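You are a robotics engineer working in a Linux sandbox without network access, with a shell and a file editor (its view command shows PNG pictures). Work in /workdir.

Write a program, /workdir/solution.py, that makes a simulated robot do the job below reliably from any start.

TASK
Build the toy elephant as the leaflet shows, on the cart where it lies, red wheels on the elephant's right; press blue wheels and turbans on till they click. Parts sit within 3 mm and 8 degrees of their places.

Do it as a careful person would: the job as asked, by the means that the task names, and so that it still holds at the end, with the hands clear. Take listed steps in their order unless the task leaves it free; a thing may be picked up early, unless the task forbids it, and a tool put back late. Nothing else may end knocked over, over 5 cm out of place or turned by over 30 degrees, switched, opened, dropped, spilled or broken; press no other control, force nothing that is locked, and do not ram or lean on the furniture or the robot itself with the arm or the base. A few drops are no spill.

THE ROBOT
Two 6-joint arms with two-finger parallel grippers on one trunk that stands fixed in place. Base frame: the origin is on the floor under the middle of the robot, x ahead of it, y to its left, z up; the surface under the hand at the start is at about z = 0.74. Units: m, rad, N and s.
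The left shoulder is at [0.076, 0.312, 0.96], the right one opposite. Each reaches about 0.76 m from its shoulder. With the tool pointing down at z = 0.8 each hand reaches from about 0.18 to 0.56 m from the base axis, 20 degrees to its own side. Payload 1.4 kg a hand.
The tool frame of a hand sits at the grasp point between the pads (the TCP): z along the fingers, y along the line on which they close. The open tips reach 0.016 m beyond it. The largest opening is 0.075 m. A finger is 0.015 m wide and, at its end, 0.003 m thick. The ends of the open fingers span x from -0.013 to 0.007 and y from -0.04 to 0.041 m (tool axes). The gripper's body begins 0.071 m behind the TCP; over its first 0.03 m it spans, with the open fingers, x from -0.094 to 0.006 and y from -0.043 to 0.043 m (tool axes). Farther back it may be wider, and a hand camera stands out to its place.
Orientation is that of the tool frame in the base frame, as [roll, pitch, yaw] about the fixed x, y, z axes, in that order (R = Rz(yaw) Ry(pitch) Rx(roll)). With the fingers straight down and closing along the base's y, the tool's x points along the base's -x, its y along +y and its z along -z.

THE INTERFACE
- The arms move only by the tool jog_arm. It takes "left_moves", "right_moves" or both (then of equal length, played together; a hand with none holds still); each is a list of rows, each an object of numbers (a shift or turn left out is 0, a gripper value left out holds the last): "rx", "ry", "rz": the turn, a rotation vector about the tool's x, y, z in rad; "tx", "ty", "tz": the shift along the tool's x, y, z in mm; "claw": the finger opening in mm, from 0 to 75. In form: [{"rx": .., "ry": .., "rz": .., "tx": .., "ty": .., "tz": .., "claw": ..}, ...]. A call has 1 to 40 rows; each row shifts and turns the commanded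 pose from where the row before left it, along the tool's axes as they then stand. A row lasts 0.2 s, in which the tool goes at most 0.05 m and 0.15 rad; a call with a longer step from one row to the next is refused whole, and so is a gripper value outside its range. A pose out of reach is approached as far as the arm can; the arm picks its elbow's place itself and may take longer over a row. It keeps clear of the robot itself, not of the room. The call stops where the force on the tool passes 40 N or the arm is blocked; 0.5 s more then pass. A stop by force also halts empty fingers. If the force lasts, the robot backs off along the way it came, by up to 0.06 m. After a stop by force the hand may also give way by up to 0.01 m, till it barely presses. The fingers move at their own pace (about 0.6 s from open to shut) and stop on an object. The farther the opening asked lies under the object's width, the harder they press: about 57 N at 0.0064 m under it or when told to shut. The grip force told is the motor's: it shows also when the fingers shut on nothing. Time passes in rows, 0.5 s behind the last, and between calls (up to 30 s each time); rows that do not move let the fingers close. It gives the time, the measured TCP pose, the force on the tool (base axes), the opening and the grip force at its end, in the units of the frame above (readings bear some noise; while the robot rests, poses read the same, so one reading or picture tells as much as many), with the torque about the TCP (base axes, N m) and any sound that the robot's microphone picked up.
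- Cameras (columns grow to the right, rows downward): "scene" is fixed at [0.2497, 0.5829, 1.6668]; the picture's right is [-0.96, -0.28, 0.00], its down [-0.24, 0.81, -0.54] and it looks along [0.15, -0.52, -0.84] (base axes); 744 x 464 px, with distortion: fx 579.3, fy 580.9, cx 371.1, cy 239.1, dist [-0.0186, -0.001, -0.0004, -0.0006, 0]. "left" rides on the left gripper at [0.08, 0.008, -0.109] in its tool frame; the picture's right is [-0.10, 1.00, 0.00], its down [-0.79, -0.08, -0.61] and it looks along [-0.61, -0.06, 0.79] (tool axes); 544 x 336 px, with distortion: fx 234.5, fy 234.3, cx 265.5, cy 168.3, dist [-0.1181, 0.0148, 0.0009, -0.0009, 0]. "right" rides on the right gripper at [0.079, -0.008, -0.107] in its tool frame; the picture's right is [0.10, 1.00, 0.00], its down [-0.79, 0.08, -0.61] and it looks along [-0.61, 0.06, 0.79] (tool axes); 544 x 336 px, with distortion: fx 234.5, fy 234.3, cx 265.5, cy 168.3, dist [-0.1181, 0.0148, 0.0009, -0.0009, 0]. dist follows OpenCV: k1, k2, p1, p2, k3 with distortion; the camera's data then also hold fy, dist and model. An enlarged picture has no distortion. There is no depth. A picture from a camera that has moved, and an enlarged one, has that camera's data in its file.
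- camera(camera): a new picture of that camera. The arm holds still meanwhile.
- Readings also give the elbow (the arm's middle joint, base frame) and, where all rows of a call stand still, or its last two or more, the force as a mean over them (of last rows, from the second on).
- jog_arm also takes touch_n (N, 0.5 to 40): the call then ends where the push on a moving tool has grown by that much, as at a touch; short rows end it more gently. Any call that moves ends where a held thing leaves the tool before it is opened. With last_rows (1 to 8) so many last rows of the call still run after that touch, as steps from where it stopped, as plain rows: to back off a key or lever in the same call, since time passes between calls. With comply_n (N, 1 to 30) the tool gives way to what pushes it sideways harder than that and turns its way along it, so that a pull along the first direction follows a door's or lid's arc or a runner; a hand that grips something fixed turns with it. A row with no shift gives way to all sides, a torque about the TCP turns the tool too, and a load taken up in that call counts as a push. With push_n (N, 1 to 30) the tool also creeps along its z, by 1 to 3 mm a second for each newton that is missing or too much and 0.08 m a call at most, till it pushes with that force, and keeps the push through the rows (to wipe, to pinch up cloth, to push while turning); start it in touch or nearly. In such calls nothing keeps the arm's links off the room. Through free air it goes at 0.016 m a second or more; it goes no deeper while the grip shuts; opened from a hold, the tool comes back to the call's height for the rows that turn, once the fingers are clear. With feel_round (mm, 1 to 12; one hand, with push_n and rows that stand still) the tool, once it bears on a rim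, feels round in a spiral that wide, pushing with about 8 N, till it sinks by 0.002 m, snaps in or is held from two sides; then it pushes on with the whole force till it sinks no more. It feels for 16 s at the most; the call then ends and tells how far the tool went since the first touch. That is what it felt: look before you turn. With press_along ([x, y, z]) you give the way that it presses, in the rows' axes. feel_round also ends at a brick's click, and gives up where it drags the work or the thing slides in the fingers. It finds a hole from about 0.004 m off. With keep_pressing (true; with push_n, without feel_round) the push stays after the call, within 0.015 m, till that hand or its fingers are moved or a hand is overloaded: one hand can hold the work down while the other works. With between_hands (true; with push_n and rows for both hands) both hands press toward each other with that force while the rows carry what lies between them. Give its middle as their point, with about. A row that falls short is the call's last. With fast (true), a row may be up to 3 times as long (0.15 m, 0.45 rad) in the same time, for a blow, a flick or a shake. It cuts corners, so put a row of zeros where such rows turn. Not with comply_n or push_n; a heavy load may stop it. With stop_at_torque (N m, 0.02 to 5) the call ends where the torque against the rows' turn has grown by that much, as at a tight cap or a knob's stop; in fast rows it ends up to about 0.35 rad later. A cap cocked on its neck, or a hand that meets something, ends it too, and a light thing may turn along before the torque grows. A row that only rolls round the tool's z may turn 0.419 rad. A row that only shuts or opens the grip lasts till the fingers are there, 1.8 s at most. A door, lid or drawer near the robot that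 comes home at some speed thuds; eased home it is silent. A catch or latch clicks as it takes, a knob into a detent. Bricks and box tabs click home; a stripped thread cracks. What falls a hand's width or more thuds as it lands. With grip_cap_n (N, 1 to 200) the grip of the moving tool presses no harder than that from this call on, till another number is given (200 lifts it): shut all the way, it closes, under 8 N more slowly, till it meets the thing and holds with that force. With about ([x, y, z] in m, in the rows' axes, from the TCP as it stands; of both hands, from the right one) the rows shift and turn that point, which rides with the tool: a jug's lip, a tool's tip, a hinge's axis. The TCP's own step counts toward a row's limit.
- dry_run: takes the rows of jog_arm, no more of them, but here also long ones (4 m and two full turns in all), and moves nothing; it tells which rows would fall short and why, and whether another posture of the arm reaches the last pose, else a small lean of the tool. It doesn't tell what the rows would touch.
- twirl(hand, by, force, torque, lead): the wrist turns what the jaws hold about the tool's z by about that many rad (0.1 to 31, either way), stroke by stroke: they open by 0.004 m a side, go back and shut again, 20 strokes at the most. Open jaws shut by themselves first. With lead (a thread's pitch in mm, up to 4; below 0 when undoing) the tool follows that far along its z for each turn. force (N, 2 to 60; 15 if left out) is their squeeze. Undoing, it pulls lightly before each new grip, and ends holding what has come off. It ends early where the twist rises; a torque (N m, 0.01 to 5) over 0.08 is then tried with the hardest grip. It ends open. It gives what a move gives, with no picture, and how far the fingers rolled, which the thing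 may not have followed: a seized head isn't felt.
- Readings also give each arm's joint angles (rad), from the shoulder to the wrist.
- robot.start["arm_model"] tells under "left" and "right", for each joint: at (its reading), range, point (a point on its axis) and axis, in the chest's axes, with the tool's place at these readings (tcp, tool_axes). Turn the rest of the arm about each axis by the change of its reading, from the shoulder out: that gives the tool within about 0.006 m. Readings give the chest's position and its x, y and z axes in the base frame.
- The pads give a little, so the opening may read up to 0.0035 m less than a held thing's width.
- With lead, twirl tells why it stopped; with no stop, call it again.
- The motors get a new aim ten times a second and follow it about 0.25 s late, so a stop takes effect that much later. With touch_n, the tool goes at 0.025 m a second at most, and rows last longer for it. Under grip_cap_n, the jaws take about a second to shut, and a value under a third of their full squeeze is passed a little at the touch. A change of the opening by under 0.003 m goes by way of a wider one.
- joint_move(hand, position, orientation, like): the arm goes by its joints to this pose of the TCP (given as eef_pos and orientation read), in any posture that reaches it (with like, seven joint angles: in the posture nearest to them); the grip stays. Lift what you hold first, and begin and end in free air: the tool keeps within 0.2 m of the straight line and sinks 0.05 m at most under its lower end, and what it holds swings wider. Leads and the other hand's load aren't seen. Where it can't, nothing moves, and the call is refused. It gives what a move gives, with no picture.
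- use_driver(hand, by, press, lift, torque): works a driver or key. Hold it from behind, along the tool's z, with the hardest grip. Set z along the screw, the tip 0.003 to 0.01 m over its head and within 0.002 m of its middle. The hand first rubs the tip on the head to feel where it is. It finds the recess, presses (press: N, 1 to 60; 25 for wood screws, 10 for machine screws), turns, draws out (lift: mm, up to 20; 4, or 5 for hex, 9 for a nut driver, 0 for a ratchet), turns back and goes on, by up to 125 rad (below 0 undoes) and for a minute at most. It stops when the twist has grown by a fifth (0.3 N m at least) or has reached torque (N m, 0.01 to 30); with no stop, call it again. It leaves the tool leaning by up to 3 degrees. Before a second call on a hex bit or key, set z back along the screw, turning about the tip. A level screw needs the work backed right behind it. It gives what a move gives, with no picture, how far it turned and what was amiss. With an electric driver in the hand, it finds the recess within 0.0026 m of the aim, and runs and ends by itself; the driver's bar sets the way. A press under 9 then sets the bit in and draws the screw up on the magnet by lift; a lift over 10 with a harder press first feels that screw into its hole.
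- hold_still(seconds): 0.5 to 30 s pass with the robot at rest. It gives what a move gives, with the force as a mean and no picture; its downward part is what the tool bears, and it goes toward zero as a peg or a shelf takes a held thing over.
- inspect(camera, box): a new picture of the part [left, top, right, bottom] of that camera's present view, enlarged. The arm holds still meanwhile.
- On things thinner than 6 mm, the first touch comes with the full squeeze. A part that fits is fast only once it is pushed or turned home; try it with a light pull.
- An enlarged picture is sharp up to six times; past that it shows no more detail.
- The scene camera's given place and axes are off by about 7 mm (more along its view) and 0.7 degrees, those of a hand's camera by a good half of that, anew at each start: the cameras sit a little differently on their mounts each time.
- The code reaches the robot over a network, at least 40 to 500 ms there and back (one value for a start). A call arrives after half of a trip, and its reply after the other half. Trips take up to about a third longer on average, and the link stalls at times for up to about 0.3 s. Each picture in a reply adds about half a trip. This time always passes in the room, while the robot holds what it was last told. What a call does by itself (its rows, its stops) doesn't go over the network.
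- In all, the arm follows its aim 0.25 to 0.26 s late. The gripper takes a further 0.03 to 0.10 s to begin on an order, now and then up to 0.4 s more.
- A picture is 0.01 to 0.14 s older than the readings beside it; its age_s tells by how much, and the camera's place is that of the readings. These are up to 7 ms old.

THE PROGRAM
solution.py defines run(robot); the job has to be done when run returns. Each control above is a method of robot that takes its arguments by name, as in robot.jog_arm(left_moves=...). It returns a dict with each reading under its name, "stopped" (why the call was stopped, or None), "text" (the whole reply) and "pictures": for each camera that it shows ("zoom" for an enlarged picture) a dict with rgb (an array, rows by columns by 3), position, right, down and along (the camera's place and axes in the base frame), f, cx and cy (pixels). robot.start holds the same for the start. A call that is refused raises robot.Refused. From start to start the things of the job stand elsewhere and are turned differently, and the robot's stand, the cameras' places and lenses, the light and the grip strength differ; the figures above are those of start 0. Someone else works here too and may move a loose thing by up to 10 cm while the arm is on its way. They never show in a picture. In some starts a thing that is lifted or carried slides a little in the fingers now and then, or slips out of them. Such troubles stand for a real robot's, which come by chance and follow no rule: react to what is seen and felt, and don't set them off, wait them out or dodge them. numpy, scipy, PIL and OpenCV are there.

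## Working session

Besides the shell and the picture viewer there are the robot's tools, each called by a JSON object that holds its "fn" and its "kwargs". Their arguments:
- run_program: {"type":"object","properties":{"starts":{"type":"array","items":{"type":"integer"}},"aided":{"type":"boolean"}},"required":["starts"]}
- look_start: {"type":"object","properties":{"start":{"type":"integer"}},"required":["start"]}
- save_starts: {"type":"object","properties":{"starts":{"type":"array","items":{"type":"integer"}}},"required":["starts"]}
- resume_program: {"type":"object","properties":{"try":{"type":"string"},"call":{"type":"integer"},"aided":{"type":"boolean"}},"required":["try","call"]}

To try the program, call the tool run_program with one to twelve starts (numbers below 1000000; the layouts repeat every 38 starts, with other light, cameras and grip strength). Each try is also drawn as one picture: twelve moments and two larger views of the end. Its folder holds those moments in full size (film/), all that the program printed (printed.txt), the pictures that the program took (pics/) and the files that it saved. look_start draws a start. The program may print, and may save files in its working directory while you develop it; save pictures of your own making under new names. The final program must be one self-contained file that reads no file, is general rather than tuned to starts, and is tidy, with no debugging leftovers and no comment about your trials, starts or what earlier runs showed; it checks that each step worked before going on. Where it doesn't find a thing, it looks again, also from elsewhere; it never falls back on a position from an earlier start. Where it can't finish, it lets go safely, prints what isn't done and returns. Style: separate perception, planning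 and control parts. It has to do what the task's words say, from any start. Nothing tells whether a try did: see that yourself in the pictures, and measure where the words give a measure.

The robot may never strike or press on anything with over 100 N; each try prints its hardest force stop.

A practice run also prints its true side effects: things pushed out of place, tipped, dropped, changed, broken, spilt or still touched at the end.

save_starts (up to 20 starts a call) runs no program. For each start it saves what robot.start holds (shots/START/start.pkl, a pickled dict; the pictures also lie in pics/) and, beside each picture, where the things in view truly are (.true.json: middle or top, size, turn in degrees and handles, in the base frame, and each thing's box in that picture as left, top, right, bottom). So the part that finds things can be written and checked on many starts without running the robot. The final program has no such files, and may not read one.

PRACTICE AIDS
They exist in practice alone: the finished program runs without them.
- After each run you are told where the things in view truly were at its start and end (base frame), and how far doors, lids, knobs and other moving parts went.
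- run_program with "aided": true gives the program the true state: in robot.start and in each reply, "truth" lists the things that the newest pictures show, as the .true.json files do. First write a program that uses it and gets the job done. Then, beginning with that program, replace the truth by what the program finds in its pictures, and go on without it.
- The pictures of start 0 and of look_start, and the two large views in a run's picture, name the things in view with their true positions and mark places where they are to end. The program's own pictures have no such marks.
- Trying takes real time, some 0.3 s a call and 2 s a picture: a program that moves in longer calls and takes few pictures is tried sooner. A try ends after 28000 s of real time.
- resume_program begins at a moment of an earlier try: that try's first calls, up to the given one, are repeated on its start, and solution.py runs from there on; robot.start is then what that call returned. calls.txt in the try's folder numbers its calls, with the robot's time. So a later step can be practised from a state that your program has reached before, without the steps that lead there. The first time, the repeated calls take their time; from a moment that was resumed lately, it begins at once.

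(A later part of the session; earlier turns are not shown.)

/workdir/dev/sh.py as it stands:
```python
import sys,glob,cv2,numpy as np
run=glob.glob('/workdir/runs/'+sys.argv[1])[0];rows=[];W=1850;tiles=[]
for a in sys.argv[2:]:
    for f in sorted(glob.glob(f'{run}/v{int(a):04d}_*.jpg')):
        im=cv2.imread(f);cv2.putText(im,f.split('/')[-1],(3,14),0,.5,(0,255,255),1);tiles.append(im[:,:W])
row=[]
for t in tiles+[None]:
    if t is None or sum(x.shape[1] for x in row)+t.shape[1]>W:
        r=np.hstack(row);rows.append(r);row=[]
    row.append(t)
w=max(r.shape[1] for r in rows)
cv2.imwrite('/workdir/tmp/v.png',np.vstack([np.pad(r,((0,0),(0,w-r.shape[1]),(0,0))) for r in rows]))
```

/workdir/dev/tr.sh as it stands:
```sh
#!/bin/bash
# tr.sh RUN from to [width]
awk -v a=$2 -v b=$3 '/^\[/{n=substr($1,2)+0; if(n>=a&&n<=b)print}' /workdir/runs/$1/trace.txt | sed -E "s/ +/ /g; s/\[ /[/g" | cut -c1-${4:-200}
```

```bash
cd /workdir; grep -n "LOOSE_KINDS\|lies_loose" src/*.py; cat src/f_world.py
```

```text
src/c_shapes.py:215:LOOSE_KINDS = (PARASOL, ELEPHANT, SADDLE, SEAT, RIDER, RIDER, GUARD, GUARD, TURBAN, TURBAN)
src/f_world.py:139:        self.parts += [Part(belief, kind, self.bench) for kind in LOOSE_KINDS]
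src/f_world.py:186:    def lies_loose(self, thing):
src/f_world.py:187:        return thing in self.parts and thing.parent is self.bench and thing.kind in LOOSE_KINDS
src/f_world.py:259:        if self.lies_loose(part):
src/g_plan.py:43:        self.loose = np.array([world.lies_loose(thing) for thing in things])[self.owners]
src/g_plan.py:366:        near = [part for part in filter(world.lies_loose, world.things())
src/i_lookout.py:160:        for part in filter(world.lies_loose, world.things()):


# ======================================================================
# Perception: the hands, the cameras and the parts, and how to find them
# ======================================================================

FAINT, SEEN, SURE = 0.3, 0.48, 0.66
ON_TABLE = variances((1, 1, 0.05), (0.1, 0.1, 3))
SLIGHTLY, GUESSED, DISPLACED = variances(0.15, 0.2), variances(0.5, 1), variances(3, 5)


def camera_pose(data):
    u, _, v = np.linalg.svd(np.column_stack([data["right"], data["down"], data["along"]]))
    return pose(1000 * np.array(data["position"]), u @ v)


def tool_reading(reply, hand):
    return pose(1000 * np.array(reply[hand + "_eef_pos"]),
                Rotation.from_euler("xyz", reply[hand + "_orientation"]).as_matrix())


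class Body(list):
    """(shape, pose) pairs; `misread` takes them to where the robot's own readings put them."""

    def __init__(self, pieces, misread=pose()):
        super().__init__(pieces)
        self.misread = misread


class Camera(Frame):
    def __init__(self, robot, name, belief, T, covariance, parent=None):
        super().__init__(belief, T, covariance, parent)
        self.robot, self.name = robot, name
        self.first = Picture(robot.start["pictures"][name], self)

    def shoot(self):
        return Picture(self.robot.camera(camera=self.name)["pictures"][self.name], self)

    def box(self, point, radius):
        """The part of the view that holds this ball, or None if it lies outside."""
        seen, size = apply(inv(self.pose), point), self.first.size
        middle = self.first.project(seen)
        if seen[2] < 30 or not self.first.contains(middle):
            return None
        half = np.clip(radius * self.first.focal[0] / seen[2] / size[1], 1 / 12, 1 / 2) * size
        middle = np.clip(middle, half, size - half)
        return [int(round(v)) for v in (*(middle - half), *(middle + half))]

    def zoom(self, point, radius):
        box = self.box(point, radius)
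        return box and Picture(self.robot.inspect(camera=self.name, box=box)["pictures"]["zoom"], self)


class Hand(Frame):
    """The true tool frame of an arm, with all that rides on it; `engaged` is its stance while it is close to the work."""

    def __init__(self, robot, name, belief):
        self.name, self.kinematics = name, Kinematics(name)
        self.linkage = Linkage(belief, self.kinematics)
        super().__init__(belief, pose((0.4, 0, -1)), variances(0.4, 0.1), self.linkage, hand_shape(SIDE[name]))
        mount = inv(tool_reading(robot.start, name)) @ camera_pose(robot.start["pictures"][name])
        self.camera = Camera(robot, name, belief, mount, variances(3.2, 0.25), self)
        self.fingers = [Fixed(pose(), self, shape) for shape in FINGERS.values()]
        self.links = [Fixed(pose(), None, shape) for shape in LINKS]
        self.opening, self.held, self.engaged = 75.0, None, None

    def read(self, q, sense, opening):
        self.linkage.read(q, sense)
        self.opening = opening
        for finger, side in zip(self.fingers, FINGERS):
            finger.T = pose(side * opening / 2 * Y)
        for link, T in zip(self.links, self.link_poses(q)):
            link.T = T

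    def joints(self, T):
        """About what the joints read when the tool is truly at this pose, or at each of these."""
        errors = self.linkage.errors
        return self.kinematics.inverse(inv(self.linkage.base(errors)) @ T @ inv(self.T)) - errors[:6]

    def exact_joints(self, T):
        q, linkage = self.joints(T), self.linkage
        return q + linkage.errors[:6] - linkage.bend(linkage.errors, self.kinematics.gravity(q)) - linkage.slack

    def tool_at(self, q):
        errors = self.linkage.errors
        return self.linkage.base(errors) @ self.kinematics.forward(q + errors[:6]) @ self.T

    def margin(self, T):
        return self.kinematics.margin(self.joints(T))

    def link_poses(self, q):
        errors = self.linkage.errors
        base, (_, points, axes) = self.linkage.base(errors), self.kinematics.chain(q + errors[:6])
        return [base @ pose(a, tool_axes(b - a, axes[1])) for a, b in zip(points[1:4], points[2:5])]

    def body(self, T, opening, laden=False):
        """The fingers, the hand, the arm's links and, if `laden`, the held part, with the tool at T."""
        q = self.joints(T)
        fingers = [(shape, T @ pose(side * opening / 2 * Y)) for side, shape in FINGERS.items()]
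        load = [(self.held.kind.hulls, T @ self.held.T)] if laden and self.held else []
        return Body([*fingers, (self.shape, T), *zip(LINKS, self.link_poses(q)), *load], self.kinematics.forward(q) @ inv(T))


class Holder(Fixed):
    def __init__(self, bench, shape):
        super().__init__(pose(), bench, shape)
        self.points = surface_points(shape, 4)


class Part(Frame):
    """It is `known` while its pose is; once fitted it has a `site`, and is `approved` when found to sit well there."""

    def __init__(self, belief, kind, parent, T=None, covariance=ON_TABLE):
        super().__init__(belief, pose() if T is None else T, covariance, parent, kind.shape)
        self.kind, self.points, self.known = kind, kind.points, T is not None
        self.site, self.approved = None, False

    @property
    def centre(self):
        return apply(self.pose, self.kind.centre)

    @property
    def doubt(self):
        return max(self.spread(self.kind.centre + end * self.kind.radius * Z) for end in (-0.7, 0.7))


class World:
    """All that is believed about the room. The frame `bench` carries the holders and whatever lies on the table."""

    def __init__(self, robot):
        belief = self.belief = Belief()
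        self.hands = {name: Hand(robot, name, belief) for name in HANDS}
        self.scene = Camera(robot, "scene", belief, camera_pose(robot.start["pictures"]["scene"]), variances(7, 0.6))
        self.cameras = [self.scene, *(hand.camera for hand in self.hands.values())]
        self.bench = Frame(belief, pose(), variances(0, 0))
        self.holders = [Holder(self.bench, shape) for shape in holder_shapes()]
        self.cart = Part(belief, CART, self.bench, pose(), variances((0.5, 0.5, 0.05), (0.05, 0.05, 0.4)))
        self.parts = [Part(belief, kind, self.bench, T, variances((0.5, 0.5, 0.2), 0.7)) for kind, T in RACKED]
        self.parts += [Part(belief, kind, self.bench) for kind in LOOSE_KINDS]
        self.leaflet = Frame(belief, pose((220, -10, 0)), variances((25, 60, 1), (0, 0.3, 5)), self.bench, [LEAFLET])
        self.screens = [self.leaflet, Fixed(pose(), None, TRUNK)]

    def things(self):
        roots = [part for part in (self.cart, *self.parts) if part.known and part.site is None]
        return [*self.holders, *(kin for part in roots for kin in self.family(part))]

    def missing(self):
        return [part for part in self.parts if not part.known]

    def present(self):
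        arms = [frame for hand in self.hands.values() for frame in (hand, *hand.fingers, *hand.links)]
        return [*self.things(), *self.screens, *arms]

    def other(self, hand):
        return next(other for other in self.hands.values() if other is not hand)

    def part_at(self, site):
        """The part that fills a site; the cart is the base of all, and what has clicked goes with its base."""
        if site is None:
            return self.cart
        base = self.part_at(site.base)
        return next((part for part in self.parts if part.parent is base and (part.site is site or site.clicks)), None)

    def count_fitted(self, part, site):
        """Counts a part as fitted. One that has clicked is home beyond doubt, though its base may have given way."""
        base = self.part_at(site.base)
        part.hand_to(base, variances(*site.play))
        part.site, part.approved = site, site.clicks
        if site.clicks:
            part.T = part.kind.nearest(site.T, part.T)
            base.loosen(variances(*site.base.play))

    def unfit(self, part):
        """Counts a part as a spare one again."""
        part.hand_to(self.bench, 4 * SLIGHTLY)
        part.site, part.approved = None, False

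    def lose(self, part):
        """Counts a part as missing, and with it all that merely stood on it."""
        for child in self.parts:
            if child.parent is part and not child.site.clicks:
                self.lose(child)
        self.unfit(part)
        part.known = False

    def lies_loose(self, thing):
        return thing in self.parts and thing.parent is self.bench and thing.kind in LOOSE_KINDS

    def free_racks(self, kind):
        return [T for racked, T in RACKED if racked is kind and all(
            norm(gap(part.pose, self.bench.pose @ T)[:3]) > 30
            for part in self.parts if part.known and part.parent is self.bench)]

    def goal(self, site):
        """Where the part of a site belongs, as the toy stands now."""
        base = self.part_at(site.base)
        return (self.goal(site.base) if base is None else base.pose) @ site.T

    def stage(self, picture):
        stage = Stage(picture, picture.mount.pose, [(frame.shape, frame.pose) for frame in self.present()])
        if picture.gain is None:
            stage.expose()
        return stage

    def in_sight(self, camera, part):
        """The share of a part that a camera should see."""
        if camera.box(part.centre, 1) is None:
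            return 0.0
        points, present = part.kind.points, self.present()
        rays = unit(apply(part.pose, points[::len(points) // 40]) - camera.pose[:3, 3])
        stage = Stage(None, camera.pose, [(frame.shape, frame.pose) for frame in present])
        return float(np.mean(stage.cast(rays)[0] == present.index(part)))

    def family(self, part):
        """A part with all that has been fitted to it."""
        return [part, *(kin for child in self.parts if child.parent is part for kin in self.family(child))]

    def fit(self, pictures, sought=()):
        """Fits all known things; the sought ones may be well off, and are searched for in the first picture."""
        things = self.things()
        steady = [thing for thing in things if thing not in sought and not isinstance(thing.parent, Hand)]
        searches = [(picture, steady) for picture in pictures] + [(pictures[0], sought)]
        return self.belief.fit(pictures, self.present(), things, searches)

    def observe(self, pictures):
        fit = self.fit(pictures)
        if any(o.support > SEEN and len(o.points) > 25 for _, o, _ in fit.views):
            self.belief.adopt(fit)
        return fit

    def trial(self, part, pictures, stray, guess=None):
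        """A fit that allows the part this much more covariance, around a guessed pose if one is given."""
        prior, T = self.belief.P.copy(), part.T
        part.loosen(stray)
        part.T = T if guess is None else guess
        fit = self.fit(pictures, self.family(part))
        fit.x[part.slots] = gap(nudged(part.T, fit.x[part.slots]), T)
        self.belief.P, part.T = prior, T
        return fit

    def follow(self, part, pictures, strays, guesses=(), least=SEEN):
        """Refits a part, allowing it the least of these covariances that explains the pictures; is it there?

        Other guesses of its pose are tried first, and each picture that dissents gets its turn to lead the search.
        """
        if not pictures:
            return False
        family = self.family(part)

        def better(fit, rival):
            return rival if rival.accord(*family) > fit.accord(*family) + 0.02 else fit

        trials = [self.trial(part, pictures, GUESSED, T) for T in guesses if apart(T, part.T) > 2.5]
        best = reduce(better, trials + [self.trial(part, pictures, stray) for stray in strays])
        for outline in best.outlines(part):
            if outline.picture is not pictures[0] and outline.support < SEEN and len(outline.points) > 12:
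                reordered = sorted(pictures, key=lambda picture: picture is not outline.picture)
                best = better(best, self.trial(part, reordered, strays[-1]))
        if self.lies_loose(part):
            best = self.best_roll(part, pictures, best)
        if best.best_support(part) < least or best.refutes(part):
            return False
        self.belief.adopt(best)
        return True

    def best_roll(self, part, pictures, best):
        """The best fit of a part that might lie on another face; the usual one has the benefit of the doubt."""
        found = nudged(part.T, best.x[part.slots])
        for T in (found @ roll for roll in part.kind.rolls):
            rival = self.trial(part, pictures, ON_TABLE, T)
            more, lead = np.subtract(rival.tally(part), best.tally(part))
            if more > 0 and lead > (-0.1 if T[2, 2] > 0.9 else 0.13):
                best = rival
        return best

    def find_bench(self, picture):
        """Searches a picture for the cart and the racks around it."""
        spots, rated = np.array(list(product(np.arange(-50, 50, 8), repeat=2))), []
        for middle in product(np.arange(300, 601, 100), np.arange(-200, 301, 100)):
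            self.bench.put(pose((*middle, TABLE)), variances(0, 0), None)
            picture.gain = None
            outlines = self.stage(picture).outlines(range(len(self.things()))).values()
            steps = np.c_[spots, np.zeros((len(spots), 4))]
            scores = sum((o.rate(steps, o.T[:3, 3], 2 + 3 * o.scale, 30) for o in outlines), np.zeros(len(steps)))
            rated.append((scores.max(), *(middle + spots[scores.argmax()])))
        for _, x, y in sorted(rated, reverse=True)[:3]:
            self.bench.put(pose((x, y, TABLE)), variances((12, 12, 1), (0.1, 0.1, 2)), None)
            picture.gain = None
            fit = self.fit([picture])
            if fit.support(*self.things()) > SEEN and fit.count(*self.things()) > 150:
                self.belief.adopt(fit)
                return True
        return False

    def align(self, frames, picture):
        """Searches a picture for frames that move as one, and refits them alone; were they found?"""
        fit = self.belief.fit([picture], self.present(), frames, [(picture, frames)])
        if fit.support(*frames) > SEEN:
            self.belief.adopt(fit)
        return fit.support(*frames) > SEEN

    def patches(self, picture, kind):
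        """Patches of a kind's paint that no known thing explains: (place on the bench, rays), likeliest first."""
        stage, eye = self.stage(picture), picture.mount.pose[:3, 3]
        tint = np.max([picture.tinted(paint) for paint in kind.paints], 0)
        rows, columns = np.nonzero(tint)
        rays = picture.sight(np.c_[columns, rows])
        height = apply(self.bench.pose @ kind.rests[0][0], kind.centre)[2]
        distances = (height - eye[2]) / np.minimum(rays[:, 2], -0.01)
        spots = apply(inv(self.bench.pose), eye + rays * distances[:, None])[:, :2]
        free = ((WORK_AREA[0] < spots) & (spots < WORK_AREA[1])).all(1)
        free[free] = stage.cast(rays[free])[0] < 0
        mask = np.zeros(tint.shape, np.uint8)
        mask[rows[free], columns[free]] = 1
        mask &= cv2.blur(mask.astype(np.float32), (3, 3)) > 0.5
        labels = (cv2.connectedComponents(cv2.dilate(mask, np.ones((5, 5))))[1] * mask)[rows, columns]
        found = []
        for label in np.flatnonzero(np.bincount(labels, minlength=1)[1:] >= 8) + 1:
            i = np.flatnonzero(labels == label)
            size = norm(distances[i]) / picture.focal[0] / kind.radius
            if 0.2 < size < 3.5:
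                thin, long = np.linalg.eigvalsh(np.cov(rows[i], columns[i])) + 0.1
                merit = 3 * tint[rows[i], columns[i]].mean() - abs(np.log(size)) - 0.3 * np.log(long / thin)
                found.append((merit, spots[i].mean(0), rays[i[::len(i) // 60 + 1]]))
        return [(spot, rays) for _, spot, rays in sorted(found, key=lambda item: -item[0])]

    def guesses(self, part, picture, spot, rest, period):
        """Poses on the bench near a spot in which the part would best fit a picture, with their scores."""
        self.stage(picture)
        kind, bench, rated = part.kind, self.bench.pose, []
        near = [(thing.shape, thing.pose) for thing in self.present()]
        stray = variances((3 + 0.2 * kind.radius) * (X + Y), 10 * (period > 1) * Z)
        for yaw in np.arange(0, period - 0.01, 22.5 * DEG):
            T = bench @ pose((*spot, 0), rz(yaw)) @ rest
            outline = Stage(picture, picture.mount.pose, [(part.shape, T), *near]).outlines([0], 80).get(0)
            if outline is not None and len(outline.points) > 25:
                pivot = apply(T, kind.centre)
                step, score = best_nudge([outline], pivot, stray, 120)
                rated.append((score, inv(bench) @ shifted(turn(step[3:], pivot) @ T, step[:3])))
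        return sorted(rated, key=lambda item: -item[0])

    def find(self, part, picture, rests, most=4):
        """Looks for a part in a wide picture, and takes the likeness that enlarged ones bear out best."""
        likenesses = []
        for spot, rays in self.patches(picture, part.kind)[:most]:
            likenesses += self.likenesses(part, picture, spot, rays, rests)
            if any(merit > SURE for merit, _, _ in likenesses):
                break
        if likenesses:
            _, fit, T = max(likenesses, key=lambda item: item[0])
            part.put(T, 4 * ON_TABLE, self.bench)
            part.known = True
            self.belief.adopt(fit)
        return part.known

    def likenesses(self, part, picture, spot, rays, rests):
        """(merit, fit, pose) for each pose in which a missing part would explain a patch."""
        kind, found = part.kind, []
        close = picture.mount.zoom(apply(self.bench.pose @ pose((*spot, 0)) @ rests[0][0], kind.centre), kind.radius + 20)
        rated = [self.guesses(part, close, spot, *rest) for rest in rests if close]
        for score, T in (guess for guesses in rated for guess in guesses[:3 if len(rests) == 1 else 2]):
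            part.put(T, 4 * ON_TABLE, self.bench)
            part.known = True
            if score > 0.2 and np.mean(self.stage(picture).cast(rays)[0] >= 0) > 0.55:
                fit = self.fit([close])
                foreign = any(zone.distance(apply(T, kind.centre[None]))[0] < 10 for zone in NEIGHBOURS)
                if fit.best_support(part) > (SURE if foreign else SEEN):
                    found.append((fit.best_support(part) - 0.08 * (kind.rest_like(T) is not kind.rests[0]), fit, T))
            part.known = False
        return found

    def unexplained(self, picture, kind):
        """Which pixels show a kind's paint where another colour of the table or the kit is due."""
        stage, hues = self.stage(picture), picture.toned(0.7)[..., :3]
        mask = np.any([picture.tinted(paint) for paint in kind.paints], 0)
        owners, due = stage.cast(picture.sight(np.argwhere(mask)[:, ::-1]))
        usual, *sought = (np.linalg.norm(hues[mask] - tone(np.minimum(colour * picture.gain, 255))[..., :3], axis=1)
                          for colour in (due, *0.8 * COLOURS[kind.paints]))
        mask[mask] = (owners < len(self.things())) & (np.min(sought, 0) + 0.2 < usual)
        return mask

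    def sightings(self, kind, point):
        """Yields the spots in the air round a point where two cameras or more see a kind's paint unexplained."""
        grid = point + np.moveaxis(np.mgrid[-180:181:6, -150:151:6, 3:230:6], 0, -1).reshape(61, -1, 3)
        votes = []
        for picture in [camera.shoot() for camera in self.cameras]:
            eye = picture.mount.pose
            blur = 0.4 * kind.radius * picture.focal[0] / norm(point - eye[:3, 3])
            density = cv2.GaussianBlur(self.unexplained(picture, kind).astype(np.float32), (0, 0), blur)
            pixels = picture.project(apply(inv(eye), grid))
            votes.append(lookup(density, pixels) * picture.contains(pixels))
        least, second, most = np.sort(votes, 0)
        merit = np.sqrt(second * most) * (1 + least)
        while merit.max() > 0.12:
            spot = grid[merit == merit.max()][0]
            merit[np.linalg.norm(grid - spot, axis=2) < kind.radius + 10] = 0
            yield spot

    def find_anyhow(self, part, spot):
        """Looks from all sides for a missing part that lies near a spot in any attitude; is it there?"""
        kind, rated = part.kind, []
        pictures = [picture for camera in self.cameras if (picture := camera.zoom(spot, 1.3 * kind.radius + 20))]
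        near, stray = [(thing.shape, thing.pose) for thing in self.present()], variances(2 + 0.15 * kind.radius, 11)
        for picture in pictures:
            self.stage(picture)
        for R in kind.attitudes():
            T = pose(spot - R @ kind.points.mean(0), R)
            outlines = [outline for picture in pictures for outline in
                        Stage(picture, picture.mount.pose, [(part.shape, T), *near]).outlines([0], 50).values()]
            if len(outlines) > 1:
                step, score = best_nudge(outlines, spot, stray, 120)
                rated.append((score, inv(self.bench.pose) @ shifted(turn(step[3:], spot) @ T, step[:3])))
        fits = []
        part.known = True
        for _, T in sorted(rated, key=lambda item: -item[0])[:8]:
            part.put(T, DISPLACED, self.bench)
            fits.append((self.fit(pictures, [part]), T))
        fit, T = max(fits, key=lambda item: item[0].accord(part), default=(None, None))
        part.known = fit is not None and fit.support(part) > SEEN and fit.count(part) > 60
        if part.known:
            part.T = T
            self.belief.adopt(fit)
        return part.known
```

```bash
cd /workdir; dev/tr.sh 030_start89 180 265 230 | grep -v "settle\|route" | head -60; cat src/i_lookout.py
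```

```text
[182] follow -> wheel True r0.74x160 / r0.75x160 err[-7.1 -2.8 0.4] sd[0.15, 0.33, 0.22] inhand[-5. 0. 15.5][0.865, 0.001, -0.503] w46.2
[187] ## Setback at the front blue wheel: STAGED
[191] follow -> axle True s0.91x160 / s0.93x160 err[-6.3 -2.2 1.2] sd[0.16, 0.48, 0.52]
[192] view -> left True [-133.4 -113. 176.8]
[194] follow -> axle True s0.92x160 l0.84x18 / s0.93x160 l0.85x19 err[-6.3 -2.7 0.8] sd[0.13, 0.21, 0.22]
[194] inspect -> front axle 0.39 [0.4 0.9 -0.4] [0.3 -0. 0. ]
[195] follow -> axle True s0.90x160 / s0.90x160 err[-7. -3.1 1.1] sd[0.24, 0.47, 0.5]
[195] inspect -> rear axle 0.22 [-0.4 0.5 0.3] [0.4 -0. -0.1]
[195] ADVANCE front blue wheel t=319 real=460 cpu=50
[198] follow -> wheel False s0.00x160 / s0.00x160 err[-65.5 -32.9 13.3] sd[1.0, 1.0, 0.05]
[199] view -> right True [-118.6 100.7 159.9]
[202] follow -> wheel False r0.00x160 s0.00x160 r0.00x134 / r0.00x160 s0.00x160 r0.00x134 / s0.00x160 r0.00x160 r0.00x134 / r0.00x134 r0.00x160 s0.00x160 err[-65.5 -32.9 13.3] sd[1.0, 1.0, 0.05]
[204] find -> wheel False scene up0.00
[207] view -> left True [57.7 98.4 311.5]
[208] observe -> left 0.74x674 cart[-6.5 -3.5 0.8]
[209] find -> wheel False left up-0.00
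[210] view -> left True [-19.9 111.2 310.7]
[211] observe -> left 0.68x377 cart[-6.5 -3.5 0.8]
[211] find -> wheel False left up-0.00
[212] view -> left True [-111.6 1.7 309.8]
[213] observe -> left 0.77x424 cart[-6.5 -3.5 0.7]
[214] find -> wheel False left up-0.00
[215] view -> left True [-56.5 -100.2 309. ]
[216] observe -> left 0.75x417 cart[-6.5 -3.5 0.7]
[216] find -> wheel False left up-0.00
[219] view -> right True [108.2 -39.2 310.8]
[220] observe -> right 0.70x786 cart[-6.4 -3.6 0.7]
[223] find -> wheel True right [-8.2 -2. -8. ] [417.8 -42. 747. ] up1.00
[226] view -> right True [-122.6 102.8 159.6]
[229] follow -> wheel True r0.15x160 s0.19x160 r0.24x139 / r0.86x160 s0.86x160 r0.84x150 err[-7.2 -3.2 0.7] sd[0.14, 0.19, 0.2]
[229] next_carry front blue wheel <left c0.5 z[-0.01, -0.53, -0.84] x[-1. 0. 0.] at[397. 131.1 780.6] o0> .
[229] next_carry -> <wheel 4.0 to front blue wheel>
[229] take wheel <right c1.7 z[0.0, 0.5, -0.87] x[-0. -0.9 -0.5] at[440.6 -84.7 779.4] o65>
[233] follow -> wheel True r0.20x157 s0.41x160 r0.25x127 / r0.36x140 s0.51x160 r0.44x114 / r0.45x113 r0.35x139 s0.53x160 err[-6.8 -8.2 -0.3] sd[0.12, 0.22, 0.12]
[233] ## Setback at the front blue wheel: the wheel isn't where it was
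[238] follow -> axle True s0.93x160 / s0.93x160 err[-6.4 -2.5 1. ] sd[0.16, 0.48, 0.52]
[238] inspect -> front axle 0.36 [0.2 1. -0. ] [0.4 -0. -0.1]
[239] follow -> axle True s0.91x160 / s0.92x160 err[-6.5 -3.5 0.7] sd[0.24, 0.46, 0.5]
[239] inspect -> rear axle 0.16 [-0.3 0.4 -0. ] [0.4 -0. 0.1]
[239] ADVANCE front blue wheel t=439 real=630 cpu=77
[241] follow -> turban True s0.90x147 / s0.90x147 err[-7.8 -2.2 0.8] sd[0.14, 0.23, 0.1]
[241] next_carry front blue wheel <left c0.5 z[-0.01, -0.53, -0.84] x[-1. 0. 0.] at[397.1 131.2 780.5] o0> .
[241] next_carry -> <wheel 5.0 to front blue wheel>
[241] take wheel <right c2.6 z[-0.21, 0.53, -0.82] x[-0.1 -0.8 -0.5] at[443.9 -95.9 778.3] o75>
[246] follow -> wheel True r0.30x150 s0.58x160 r0.38x118 / r0.36x150 s0.66x160 r0.45x118 / r0.43x120 r0.35x151 s0.67x160 err[-6.4 -6.3 -0.3] sd[0.12, 0.22, 0.13]
[246] ## Setback at the front blue wheel: the wheel isn't where it was
[251] follow -> axle True s0.92x160 / s0.92x160 err[-6.1 -2.1 1.4] sd[0.16, 0.48, 0.52]
[251] inspect -> front axle 0.46 [0.1 1.4 0.4] [0.4 -0. 0. ]
[252] follow -> axle True s0.91x160 / s0.91x160 err[-6.2 -3.2 0.9] sd[0.24, 0.46, 0.5]
[252] inspect -> rear axle 0.21 [-0.3 0.6 0.2] [0.4 -0. 0.2]
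[252] ADVANCE front blue wheel t=477 real=705 cpu=96
[254] follow -> turban True s0.89x147 / s0.91x147 err[-7.4 -2.2 0.8] sd[0.14, 0.24, 0.1]
[254] next_carry front blue wheel <left c0.5 z[-0.01, -0.53, -0.84] x[-1. 0. 0.] at[397.4 131.3 780.5] o0> .
[254] next_carry -> <wheel 5.3 to front blue wheel>
[254] take wheel <right c2.7 z[-0.25, 0.59, -0.77] x[-0.1 -0.8 -0.6] at[445.1 -94.6 777.1] o75>
[258] follow -> wheel True r0.36x158 s0.76x160 r0.51x120 / r0.59x159 s0.92x160 r0.61x123 err[-6.6 -3.6 0.1] sd[0.1, 0.16, 0.1]
[258] ## Setback at the front blue wheel: the wheel isn't where it was
[262] ## Stopped, since the wheel isn't where it was. Not done: front blue wheel, rear blue wheel, elephant, ears, saddle, seat, rear rider, front rider, rear turban, front turban, parasol, rear guard, front guard.
[262] END robot time 513.1 cpu 112


# ======================================================================
# Control: getting about, and looking
# ======================================================================

class Mover:
    """Takes a hand along planned paths, and the other one out of its way."""

    def __init__(self, world, planner, drive):
        self.world, self.planner, self.drive = world, planner, drive

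    def go(self, hand, T, opening=None):
        """Goes to a pose and an opening; was there a way?"""
        drive, opening = self.drive, hand.opening if opening is None else opening
        route = self.planner.route(hand, T, opening)
        if route is None:
            return False
        if route.leaving.any():
            drive.slide(hand, hand.pose, shifted(hand.pose, route.leaving))
        self.open(hand, route.opening)
        drive.run(hand, route.path)
        self.open(hand, opening)
        if route.arriving.any():
            drive.settle(hand, shifted(T, -route.arriving), 2)
            drive.slide(hand, shifted(T, -route.arriving), T)
        return True

    def open(self, hand, opening):
        if abs(opening - hand.opening) > 1 and not hand.held:
            self.drive.grip(hand, opening)

    def park(self, hand):
        rest = self.planner.rest_pose(hand)
        return not hand.engaged and (norm(gap(rest, hand.pose)[:3]) < 20 or self.go(hand, rest))

    def make_room(self, hand, tools):
        if self.planner.nears_other(hand, tools, 75, 50):
            self.park(self.world.other(hand))

    def travel(self, hand, T, opening=None):
        if not self.go(hand, T, opening) and not (self.park(self.world.other(hand)) and self.go(hand, T, opening)):
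            raise Setback("no clear path")


class Lookout:
    """Chooses and takes the pictures."""

    def __init__(self, world, planner, mover):
        self.world, self.planner, self.mover = world, planner, mover

    def close_ups(self, part, point=None, radius=None):
        """Enlarged pictures of a part from the cameras that see it, the best view first."""
        world = self.world
        point, radius = part.centre if point is None else point, radius or part.kind.radius + 18
        shares = {camera: world.in_sight(camera, part) for camera in world.cameras}
        cameras = sorted(shares, key=lambda camera: -shares[camera] / np.sqrt(norm(camera.pose[:3, 3] - point)))
        return [picture for camera in cameras if shares[camera] > 0.2 and (picture := camera.zoom(point, radius))]

    def view(self, hand, point, elevation, distance, **wishes):
        """Takes a hand to where its camera sees a point; did it get there?"""
        T = self.planner.viewpoint(hand, point, elevation, distance, **wishes)
        return T is not None and self.mover.go(hand, T)

    def survey(self):
        """Finds the cart, the errors of the cameras and arms, and the parts."""
        world = self.world
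        found = world.find_bench(world.scene.first)
        for hand in world.hands.values():
            self.mover.drive.run(hand, [hand.joints(self.planner.rest_pose(hand))])
        if not found and not world.find_bench(world.scene.shoot()):
            raise Setback("the cart isn't to be seen")
        world.observe([world.scene.shoot(), world.scene.zoom(world.cart.centre, 110)])
        picture = world.scene.shoot()
        self.spot(picture, usual=True)
        placed = world.align([world.leaflet], picture)
        for hand in world.hands.values():
            for aside, distance in ((60, 400), (180, 330)):
                if self.view(hand, world.cart.centre + SIDE[hand.name] * aside * Y, 65, distance, bulk=WIDE):
                    picture = hand.camera.shoot()
                    world.observe([picture])
                    self.spot(picture, usual=True)
                    placed = placed or world.align([world.leaflet], picture)
            world.align(hand.fingers, hand.camera.zoom(hand.pose[:3, 3], 25 + hand.opening / 3))
            self.mover.park(hand)

    def spot(self, picture, usual):
        """Looks in one picture for all the missing parts."""
        absent = set()
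        for part in self.world.missing():
            if part.kind not in absent and not self.world.find(part, picture, part.kind.rests[:1 if usual else None]):
                absent.add(part.kind)

    def views(self, part, point=None, radius=None):
        """Yields pictures of a part: from where the cameras are, and then from one place after another."""
        world = self.world
        yield self.close_ups(part, point, radius)
        hands = [hand for hand in world.hands.values() if not (hand.held or hand.engaged)]
        for skip, hand in product(range(2), sorted(hands, key=lambda hand: norm(hand.kinematics.base - part.centre))):
            if world.other(hand) in hands:
                self.mover.park(world.other(hand))
            if self.view(hand, part.centre, 45, 200 + part.kind.radius, skip=skip, bulk=part.kind.radius):
                yield self.close_ups(part, point, radius) + [hand.camera.shoot()]

    def recall(self, part):
        """Looks for a missing part in its rack."""
        for T in self.world.free_racks(part.kind):
            part.put(T, ON_TABLE, self.world.bench)
            part.known = True
            part.known = any(self.world.follow(part, pictures, (SLIGHTLY, DISPLACED)) for pictures in islice(self.views(part), 2))
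            if part.known:
                return

    def glimpses(self):
        """Yields wide pictures of the table from one place after another."""
        world = self.world
        yield world.scene.shoot()
        for hand in world.hands.values():
            for x, y in product((-110, 130), (60, 260)):
                self.mover.park(world.other(hand))
                if self.view(hand, apply(world.bench.pose, (x, SIDE[hand.name] * y, 20)), 70, 330, bulk=WIDE):
                    picture = hand.camera.shoot()
                    world.observe([picture])
                    yield picture

    def confirm(self, part):
        """Counts a part that was just found as missing again, unless a closer look bears it out."""
        closer = islice(self.views(part), 1, 3)
        part.known = any(self.world.follow(part, pictures, (SLIGHTLY, DISPLACED), least=SURE) for pictures in closer)

    def hunt(self):
        """Looks with all cameras at once for the missing parts, which may lie on or against something."""
        world = self.world
        for holder in world.holders:
            point = apply(holder.pose, holder.points.mean(0) * (X + Y))
            for hand in world.hands.values() if world.missing() else ():
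                self.view(hand, point + 40 * Z, 50, 300, across=Y, bulk=WIDE)
            for part in world.missing():
                any(world.find_anyhow(part, spot) for spot in islice(world.sightings(part.kind, point), 2))

    def search(self):
        """Looks for the missing parts in their racks, then on the table, and then anywhere."""
        world = self.world
        for hand in world.hands.values():
            self.mover.park(hand)
        for part in world.missing():
            self.recall(part)
        glimpses = self.glimpses()
        while (missing := world.missing()) and (picture := next(glimpses, None)):
            self.spot(picture, usual=False)
            for part in missing:
                if part.known:
                    self.confirm(part)
        self.hunt()

    def refresh(self):
        """Makes sure that the loose parts still lie where they did, and finds those that don't."""
        world = self.world
        fit = world.fit([world.scene.shoot()])
        for part in filter(world.lies_loose, world.things()):
            if fit.best_support(part) < SEEN and world.in_sight(world.scene, part) > 0.7:
                part.known = world.follow(part, self.close_ups(part), (ON_TABLE, 25 * ON_TABLE))
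        if world.missing():
            self.search()
```

```bash
cd /workdir; for a in "93 485 500" "115 372 400" "116 548 562" "116 750 764"; do set -- $a; echo == $1; dev/tr.sh 030_start$1 $2 $3 230 | grep -v "settle\|route" | head -20; done; echo; dev/tr.sh 030_start126 440 480 200 | grep -v "settle\|route" | head -30
```

```text
== 93
[485] ## Setback at the ears: STAGED
[489] follow -> axle True s0.88x160 / s0.89x160 err[-3.1 1. 0.9] sd[0.26, 0.45, 0.48]
[489] inspect -> front axle 0.16 [-0.4 -0.4 0. ] [0.3 0. 0.7]
[490] follow -> axle True s0.90x160 / s0.90x160 err[-2.9 1.1 0.3] sd[0.33, 0.43, 0.47]
[490] inspect -> rear axle 0.21 [-0.1 -0. -0.4] [0.3 0. 0.2]
[491] follow -> elephant True s0.81x160 / s0.82x160 err[-2.2 0.3 0.3] sd[0.33, 0.44, 0.45]
[491] inspect -> elephant 0.18 [-0.2 -0.3 0.1] [0.1 -0.1 0.2]
[491] ADVANCE ears t=838 real=1322 cpu=182
[493] follow -> ears True s0.06x97 / s0.74x115 err[3.8 -7.8 -6.1] sd[0.99, 1.45, 1.37]
[493] next_carry ears None .
[493] next_carry -> <ears 1.4 to ears>
[493] take ears <right c0.6 z[0.68, 0.34, -0.64] x[-0.6 -0.3 -0.8] at[602.2 -115.2 787.5] o25>
[497] follow -> ears True r0.64x79 s0.75x118 r0.63x75 / r0.67x82 s0.74x117 r0.62x79 err[-2.1 0.5 1.4] sd[0.15, 0.15, 0.13]
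[497] ## Setback at the ears: the ears isn't where it was
== 115
[375] follow -> elephant True l0.76x102 r0.87x100 s0.84x160 / l0.76x101 r0.87x100 s0.83x160 err[0.6 -0.8 0.4] sd[0.14, 0.22, 0.15]
[375] inspect -> elephant 0.18 [0.3 -0.2 0.3] [0.2 -0.1 0.2]
[375] ADVANCE ears t=545 real=854 cpu=91
[376] next_carry ears None .
[376] next_carry -> <ears 3.6 to ears>
[376] take ears <right c2.5 z[0.09, 0.76, -0.64] x[0. -0.6 -0.8] at[582.6 -91.3 788.4] o25 askew>
[380] follow -> ears True r0.83x56 r0.61x48 / r0.78x61 r0.61x55 err[-0.2 -0.8 1. ] sd[0.14, 0.42, 0.06]
[385] follow -> ears True r0.67x43 / r0.75x48 err[-0.2 7.2 1.1] sd[0.23, 2.91, 0.19]
[385] ## Setback at the ears: the ears isn't where it was
[391] follow -> axle True s0.91x160 / s0.90x160 err[-0.3 0.2 1.4] sd[0.15, 0.53, 0.47]
[391] inspect -> front axle 0.23 [-0.3 0.5 0.6] [0.2 -0. 0.2]
[392] follow -> axle True s0.88x160 / s0.88x160 err[-0.3 -0.2 0.5] sd[0.23, 0.51, 0.45]
[392] inspect -> rear axle 0.18 [-0.4 0.3 0. ] [0.3 -0. -0. ]
[393] follow -> elephant True s0.82x160 / s0.83x160 err[0.4 -1. 0.3] sd[0.22, 0.46, 0.38]
[393] inspect -> elephant 0.19 [0.4 -0.4 0.3] [-0.1 -0.2 0.3]
[393] ADVANCE ears t=580 real=903 cpu=97
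[395] follow -> turban True s0.90x148 / s0.91x148 err[0.3 -0.8 0.1] sd[0.15, 0.29, 0.11]
[395] next_carry ears None .
[395] next_carry -> <ears 3.6 to ears>
[395] take ears <right c2.5 z[0.08, 0.76, -0.64] x[-0. -0.6 -0.8] at[582.1 -90.7 788.8] o25 askew>
== 116
[548] view -> left True [-192.9 -0.3 231.8]
[549] view -> right True [-145.9 -125.1 230. ]
[549] sightings ears
[555] anyhow 552 ears True [316.9 -30.8 815.6] l0.55x83 r0.66x104 / l0.64x74 r0.50x113 [-8.7 1.8 11.9] up[0.52, 0.03, 0.85]
[555] next_carry ears None .
[555] next_carry -> <ears 0.3 to ears>
[555] take ears <left c0.2 z[0.24, -0.47, -0.85] x[-0.3 0.8 -0.5] at[334. -60.7 816.6] o25>
[561] follow -> ears True l0.72x86 s0.44x147 l0.72x63 / l0.78x76 s0.46x143 l0.76x50 / s0.44x142 l0.80x86 l0.81x65 err[-7.2 2.2 5.3] sd[0.13, 0.22, 0.38]
[561] ## Setback at the ears: the ears isn't where it was
== 116
[752] find -> seat False right up0.00
[753] view -> left True [-192.8 0.5 231.4]
[754] view -> right True [-146.6 -124.5 229.7]
[754] sightings seat
[759] anyhow 757 seat True [358.9 233.2 833.6] s0.51x27 l0.59x46 / s0.50x72 l0.49x160 [-18.5 -18.1 25.2] up[-0.6, -0.01, 0.8]
[759] next_carry seat None .
[759] next_carry -> <seat 0.5 to seat>
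[759] take seat <left c0.2 z[-0.2, -0.41, -0.89] x[-0.4 -0.8 0.5] at[386.5 264. 810.2] o52>
[763] follow -> seat False l0.31x115 s0.28x124 l0.39x112 / l0.32x128 s0.28x125 l0.38x104 / s0.50x102 l0.14x109 l0.23x108 / l0.36x104 l0.28x106 s0.13x131 / l0.34x114 s0.28x116 l0.39x92 err[-18.5 -18.1 25.2] sd[1.97, 1.02, 1.0]
[763] ## Setback at the seat: the seat isn't where it was

[440] follow -> guard True s0.81x94 / s0.80x94 err[-3.3 0.5 0.2] sd[0.15, 0.16, 0.09]
[440] next_carry elephant None
[440] next_carry -> <elephant 0.2 to elephant>
[440] take elephant <left c0.1 z[0.34, -0.03, -0.94] x[-0.9 0.1 -0.3] at[548.9 261.4 814.9] o46>
[445] follow -> elephant True l0.93x82 r0.51x144 l0.93x77 / l0.93x82 r0.51x145 l0.93x77 err[0.3 0.5 0.3] sd[0.19, 0.26, 0.07]
[453] follow -> elephant True l0.73x113 r0.49x113 / l0.72x113 r0.49x114 err[0.3 0.4 0.3] sd[0.19, 0.31, 0.08]
[457] follow -> elephant True l0.73x103 r0.59x115 / l0.73x105 r0.59x115 err[0.1 0.6 0.1] sd[0.22, 0.34, 0.23] inhand[9.7 0. 75.1][-0.347, 0.001, -0.938] w27.5
[462] !! heard: thud
[462] ## Setback at the elephant: STAGED
[466] follow -> axle False s0.37x160 / s0.39x160 err[-2.5 1.3 0.9] sd[0.6, 1.0, 0.6]
[467] view -> left True [-163.9 -61.2 177.6]
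[470] follow -> axle True l0.75x35 s0.45x76 l0.72x17 / l0.78x36 s0.43x74 l0.73x16 / s0.32x81 l0.79x33 l0.69x18 err[-2.2 1.3 0.8] sd[0.18, 0.1, 0.24]
[470] inspect -> front axle 0.15 [-0.2 0.3 -0.3] [-0.1 0. 0.7]
[472] follow -> axle True s0.43x160 l0.59x31 / s0.42x160 l0.61x31 err[-1. 0.1 0.7] sd[0.18, 0.09, 0.22]
[472] inspect -> rear axle 0.22 [0.2 -0.2 -0.2] [0.5 0. 0.1]
[472] ADVANCE elephant t=864 real=1360 cpu=163
[475] follow -> rider True r0.90x99 s0.83x100 / r0.90x98 s0.84x100 err[-2.7 0.8 -0. ] sd[0.14, 0.14, 0.08]
[477] follow -> guard True l0.78x112 s0.82x96 / l0.82x113 s0.82x95 err[-2.6 0.2 -0. ] sd[0.15, 0.13, 0.1]
[479] find -> elephant False scene up1.00
```

```bash
cd /workdir; ls runs/030_start126/ runs/030_start126/film; python dev/sh.py 030_start126 466 479 700 2>&1 | tail -3
```

```text
runs/030_start126/:
calls.txt
film
film.png
log.pkl
pics
printed.txt
snap
solution.py
trace.txt
v0004_obs.jpg
v0017_obs.jpg
v0019_obs.jpg
v0023_obs.jpg
v0026_obs.jpg
v0031_seat.jpg
v0032_rider.jpg
v0033_guard.jpg
v0034_guard.jpg
v0039_axle.jpg
v0043_axle.jpg
v0046_axle.jpg
v0049_axle.jpg
v0051_axle.jpg
v0052_axle.jpg
v0073_axle.jpg
v0080_axle.jpg
v0082_rider.jpg
v0084_guard.jpg
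v0086_guard.jpg
v0091_saddle.jpg
v0095_saddle.jpg
v0100_saddle.jpg
v0102_saddle.jpg
v0109_saddle.jpg
v0111_seat.jpg
v0112_rider.jpg
v0113_guard.jpg
v0114_guard.jpg
v0118_axle.jpg
v0122_axle.jpg
v0125_axle.jpg
v0128_axle.jpg
v0133_axle.jpg
v0150_axle.jpg
v0156_axle.jpg
v0158_seat.jpg
v0159_rider.jpg
v0161_guard.jpg
v0162_guard.jpg
v0167_wheel.jpg
v0172_wheel.jpg
v0178_wheel.jpg
v0187_axle.jpg
v0191_axle.jpg
v0192_axle.jpg
v0196_axle.jpg
v0198_rider.jpg
v0199_guard.jpg
v0200_guard.jpg
v0202_wheel.jpg
v0205_wheel.jpg
v0212_wheel.jpg
v0216_wheel.jpg
v0221_wheel.jpg
v0226_wheel.jpg
v0231_wheel.jpg
v0235_axle.jpg
v0245_wheel.jpg
v0260_axle.jpg
v0263_rider.jpg
v0269_parasol.jpg
v0275_parasol.jpg
v0280_parasol.jpg
v0284_parasol.jpg
v0292_parasol.jpg
v0294_rider.jpg
v0297_guard.jpg
v0300_guard.jpg
v0307_wheel.jpg
v0311_wheel.jpg
v0314_wheel.jpg
v0318_wheel.jpg
v0326_wheel.jpg
v0328_seat.jpg
v0329_rider.jpg
v0331_guard.jpg
v0336_parasol.jpg
v0343_parasol.jpg
v0348_parasol.jpg
v0351_parasol.jpg
v0358_parasol.jpg
v0361_seat.jpg
v0363_rider.jpg
v0365_guard.jpg
v0370_wheel.jpg
v0375_wheel.jpg
v0379_wheel.jpg
v0383_wheel.jpg
v0390_wheel.jpg
v0393_seat.jpg
v0395_rider.jpg
v0396_guard.jpg
v0400_wheel.jpg
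v0404_wheel.jpg
v0408_wheel.jpg
v0411_wheel.jpg
v0415_axle.jpg
v0422_wheel.jpg
v0434_axle.jpg
v0436_seat.jpg
v0437_rider.jpg
v0439_guard.jpg
v0440_guard.jpg
v0445_elephant.jpg
v0453_elephant.jpg
v0457_elephant.jpg
v0466_axle.jpg
v0470_axle.jpg
v0472_axle.jpg
v0475_rider.jpg
v0477_guard.jpg
v0482_obs.jpg
v0486_obs.jpg
v0491_obs.jpg
v0495_obs.jpg
v0500_obs.jpg
v0509_elephant.jpg
v0515_elephant.jpg
v0517_obs.jpg
v0521_obs.jpg
v0524_obs.jpg
v0554_axle.jpg
v0558_axle.jpg
v0560_axle.jpg
v0563_guard.jpg
v0568_obs.jpg
v0572_obs.jpg
v0576_obs.jpg
v0581_obs.jpg
v0586_obs.jpg
v0591_obs.jpg
v0595_obs.jpg
v0598_obs.jpg
v0634_axle.jpg
v0638_axle.jpg
v0640_axle.jpg
v0643_guard.jpg
v0648_obs.jpg
v0652_obs.jpg
v0657_obs.jpg
v0661_obs.jpg
v0666_obs.jpg
v0671_obs.jpg
v0675_obs.jpg
v0678_obs.jpg

runs/030_start126/film:
00_0s.png
01_74s.png
02_154s.png
03_296s.png
04_554s.png
05_724s.png
06_870s.png
07_1069s.png
08_1239s.png
09_1362s.png
10_1476s.png
11_1551s.png
```

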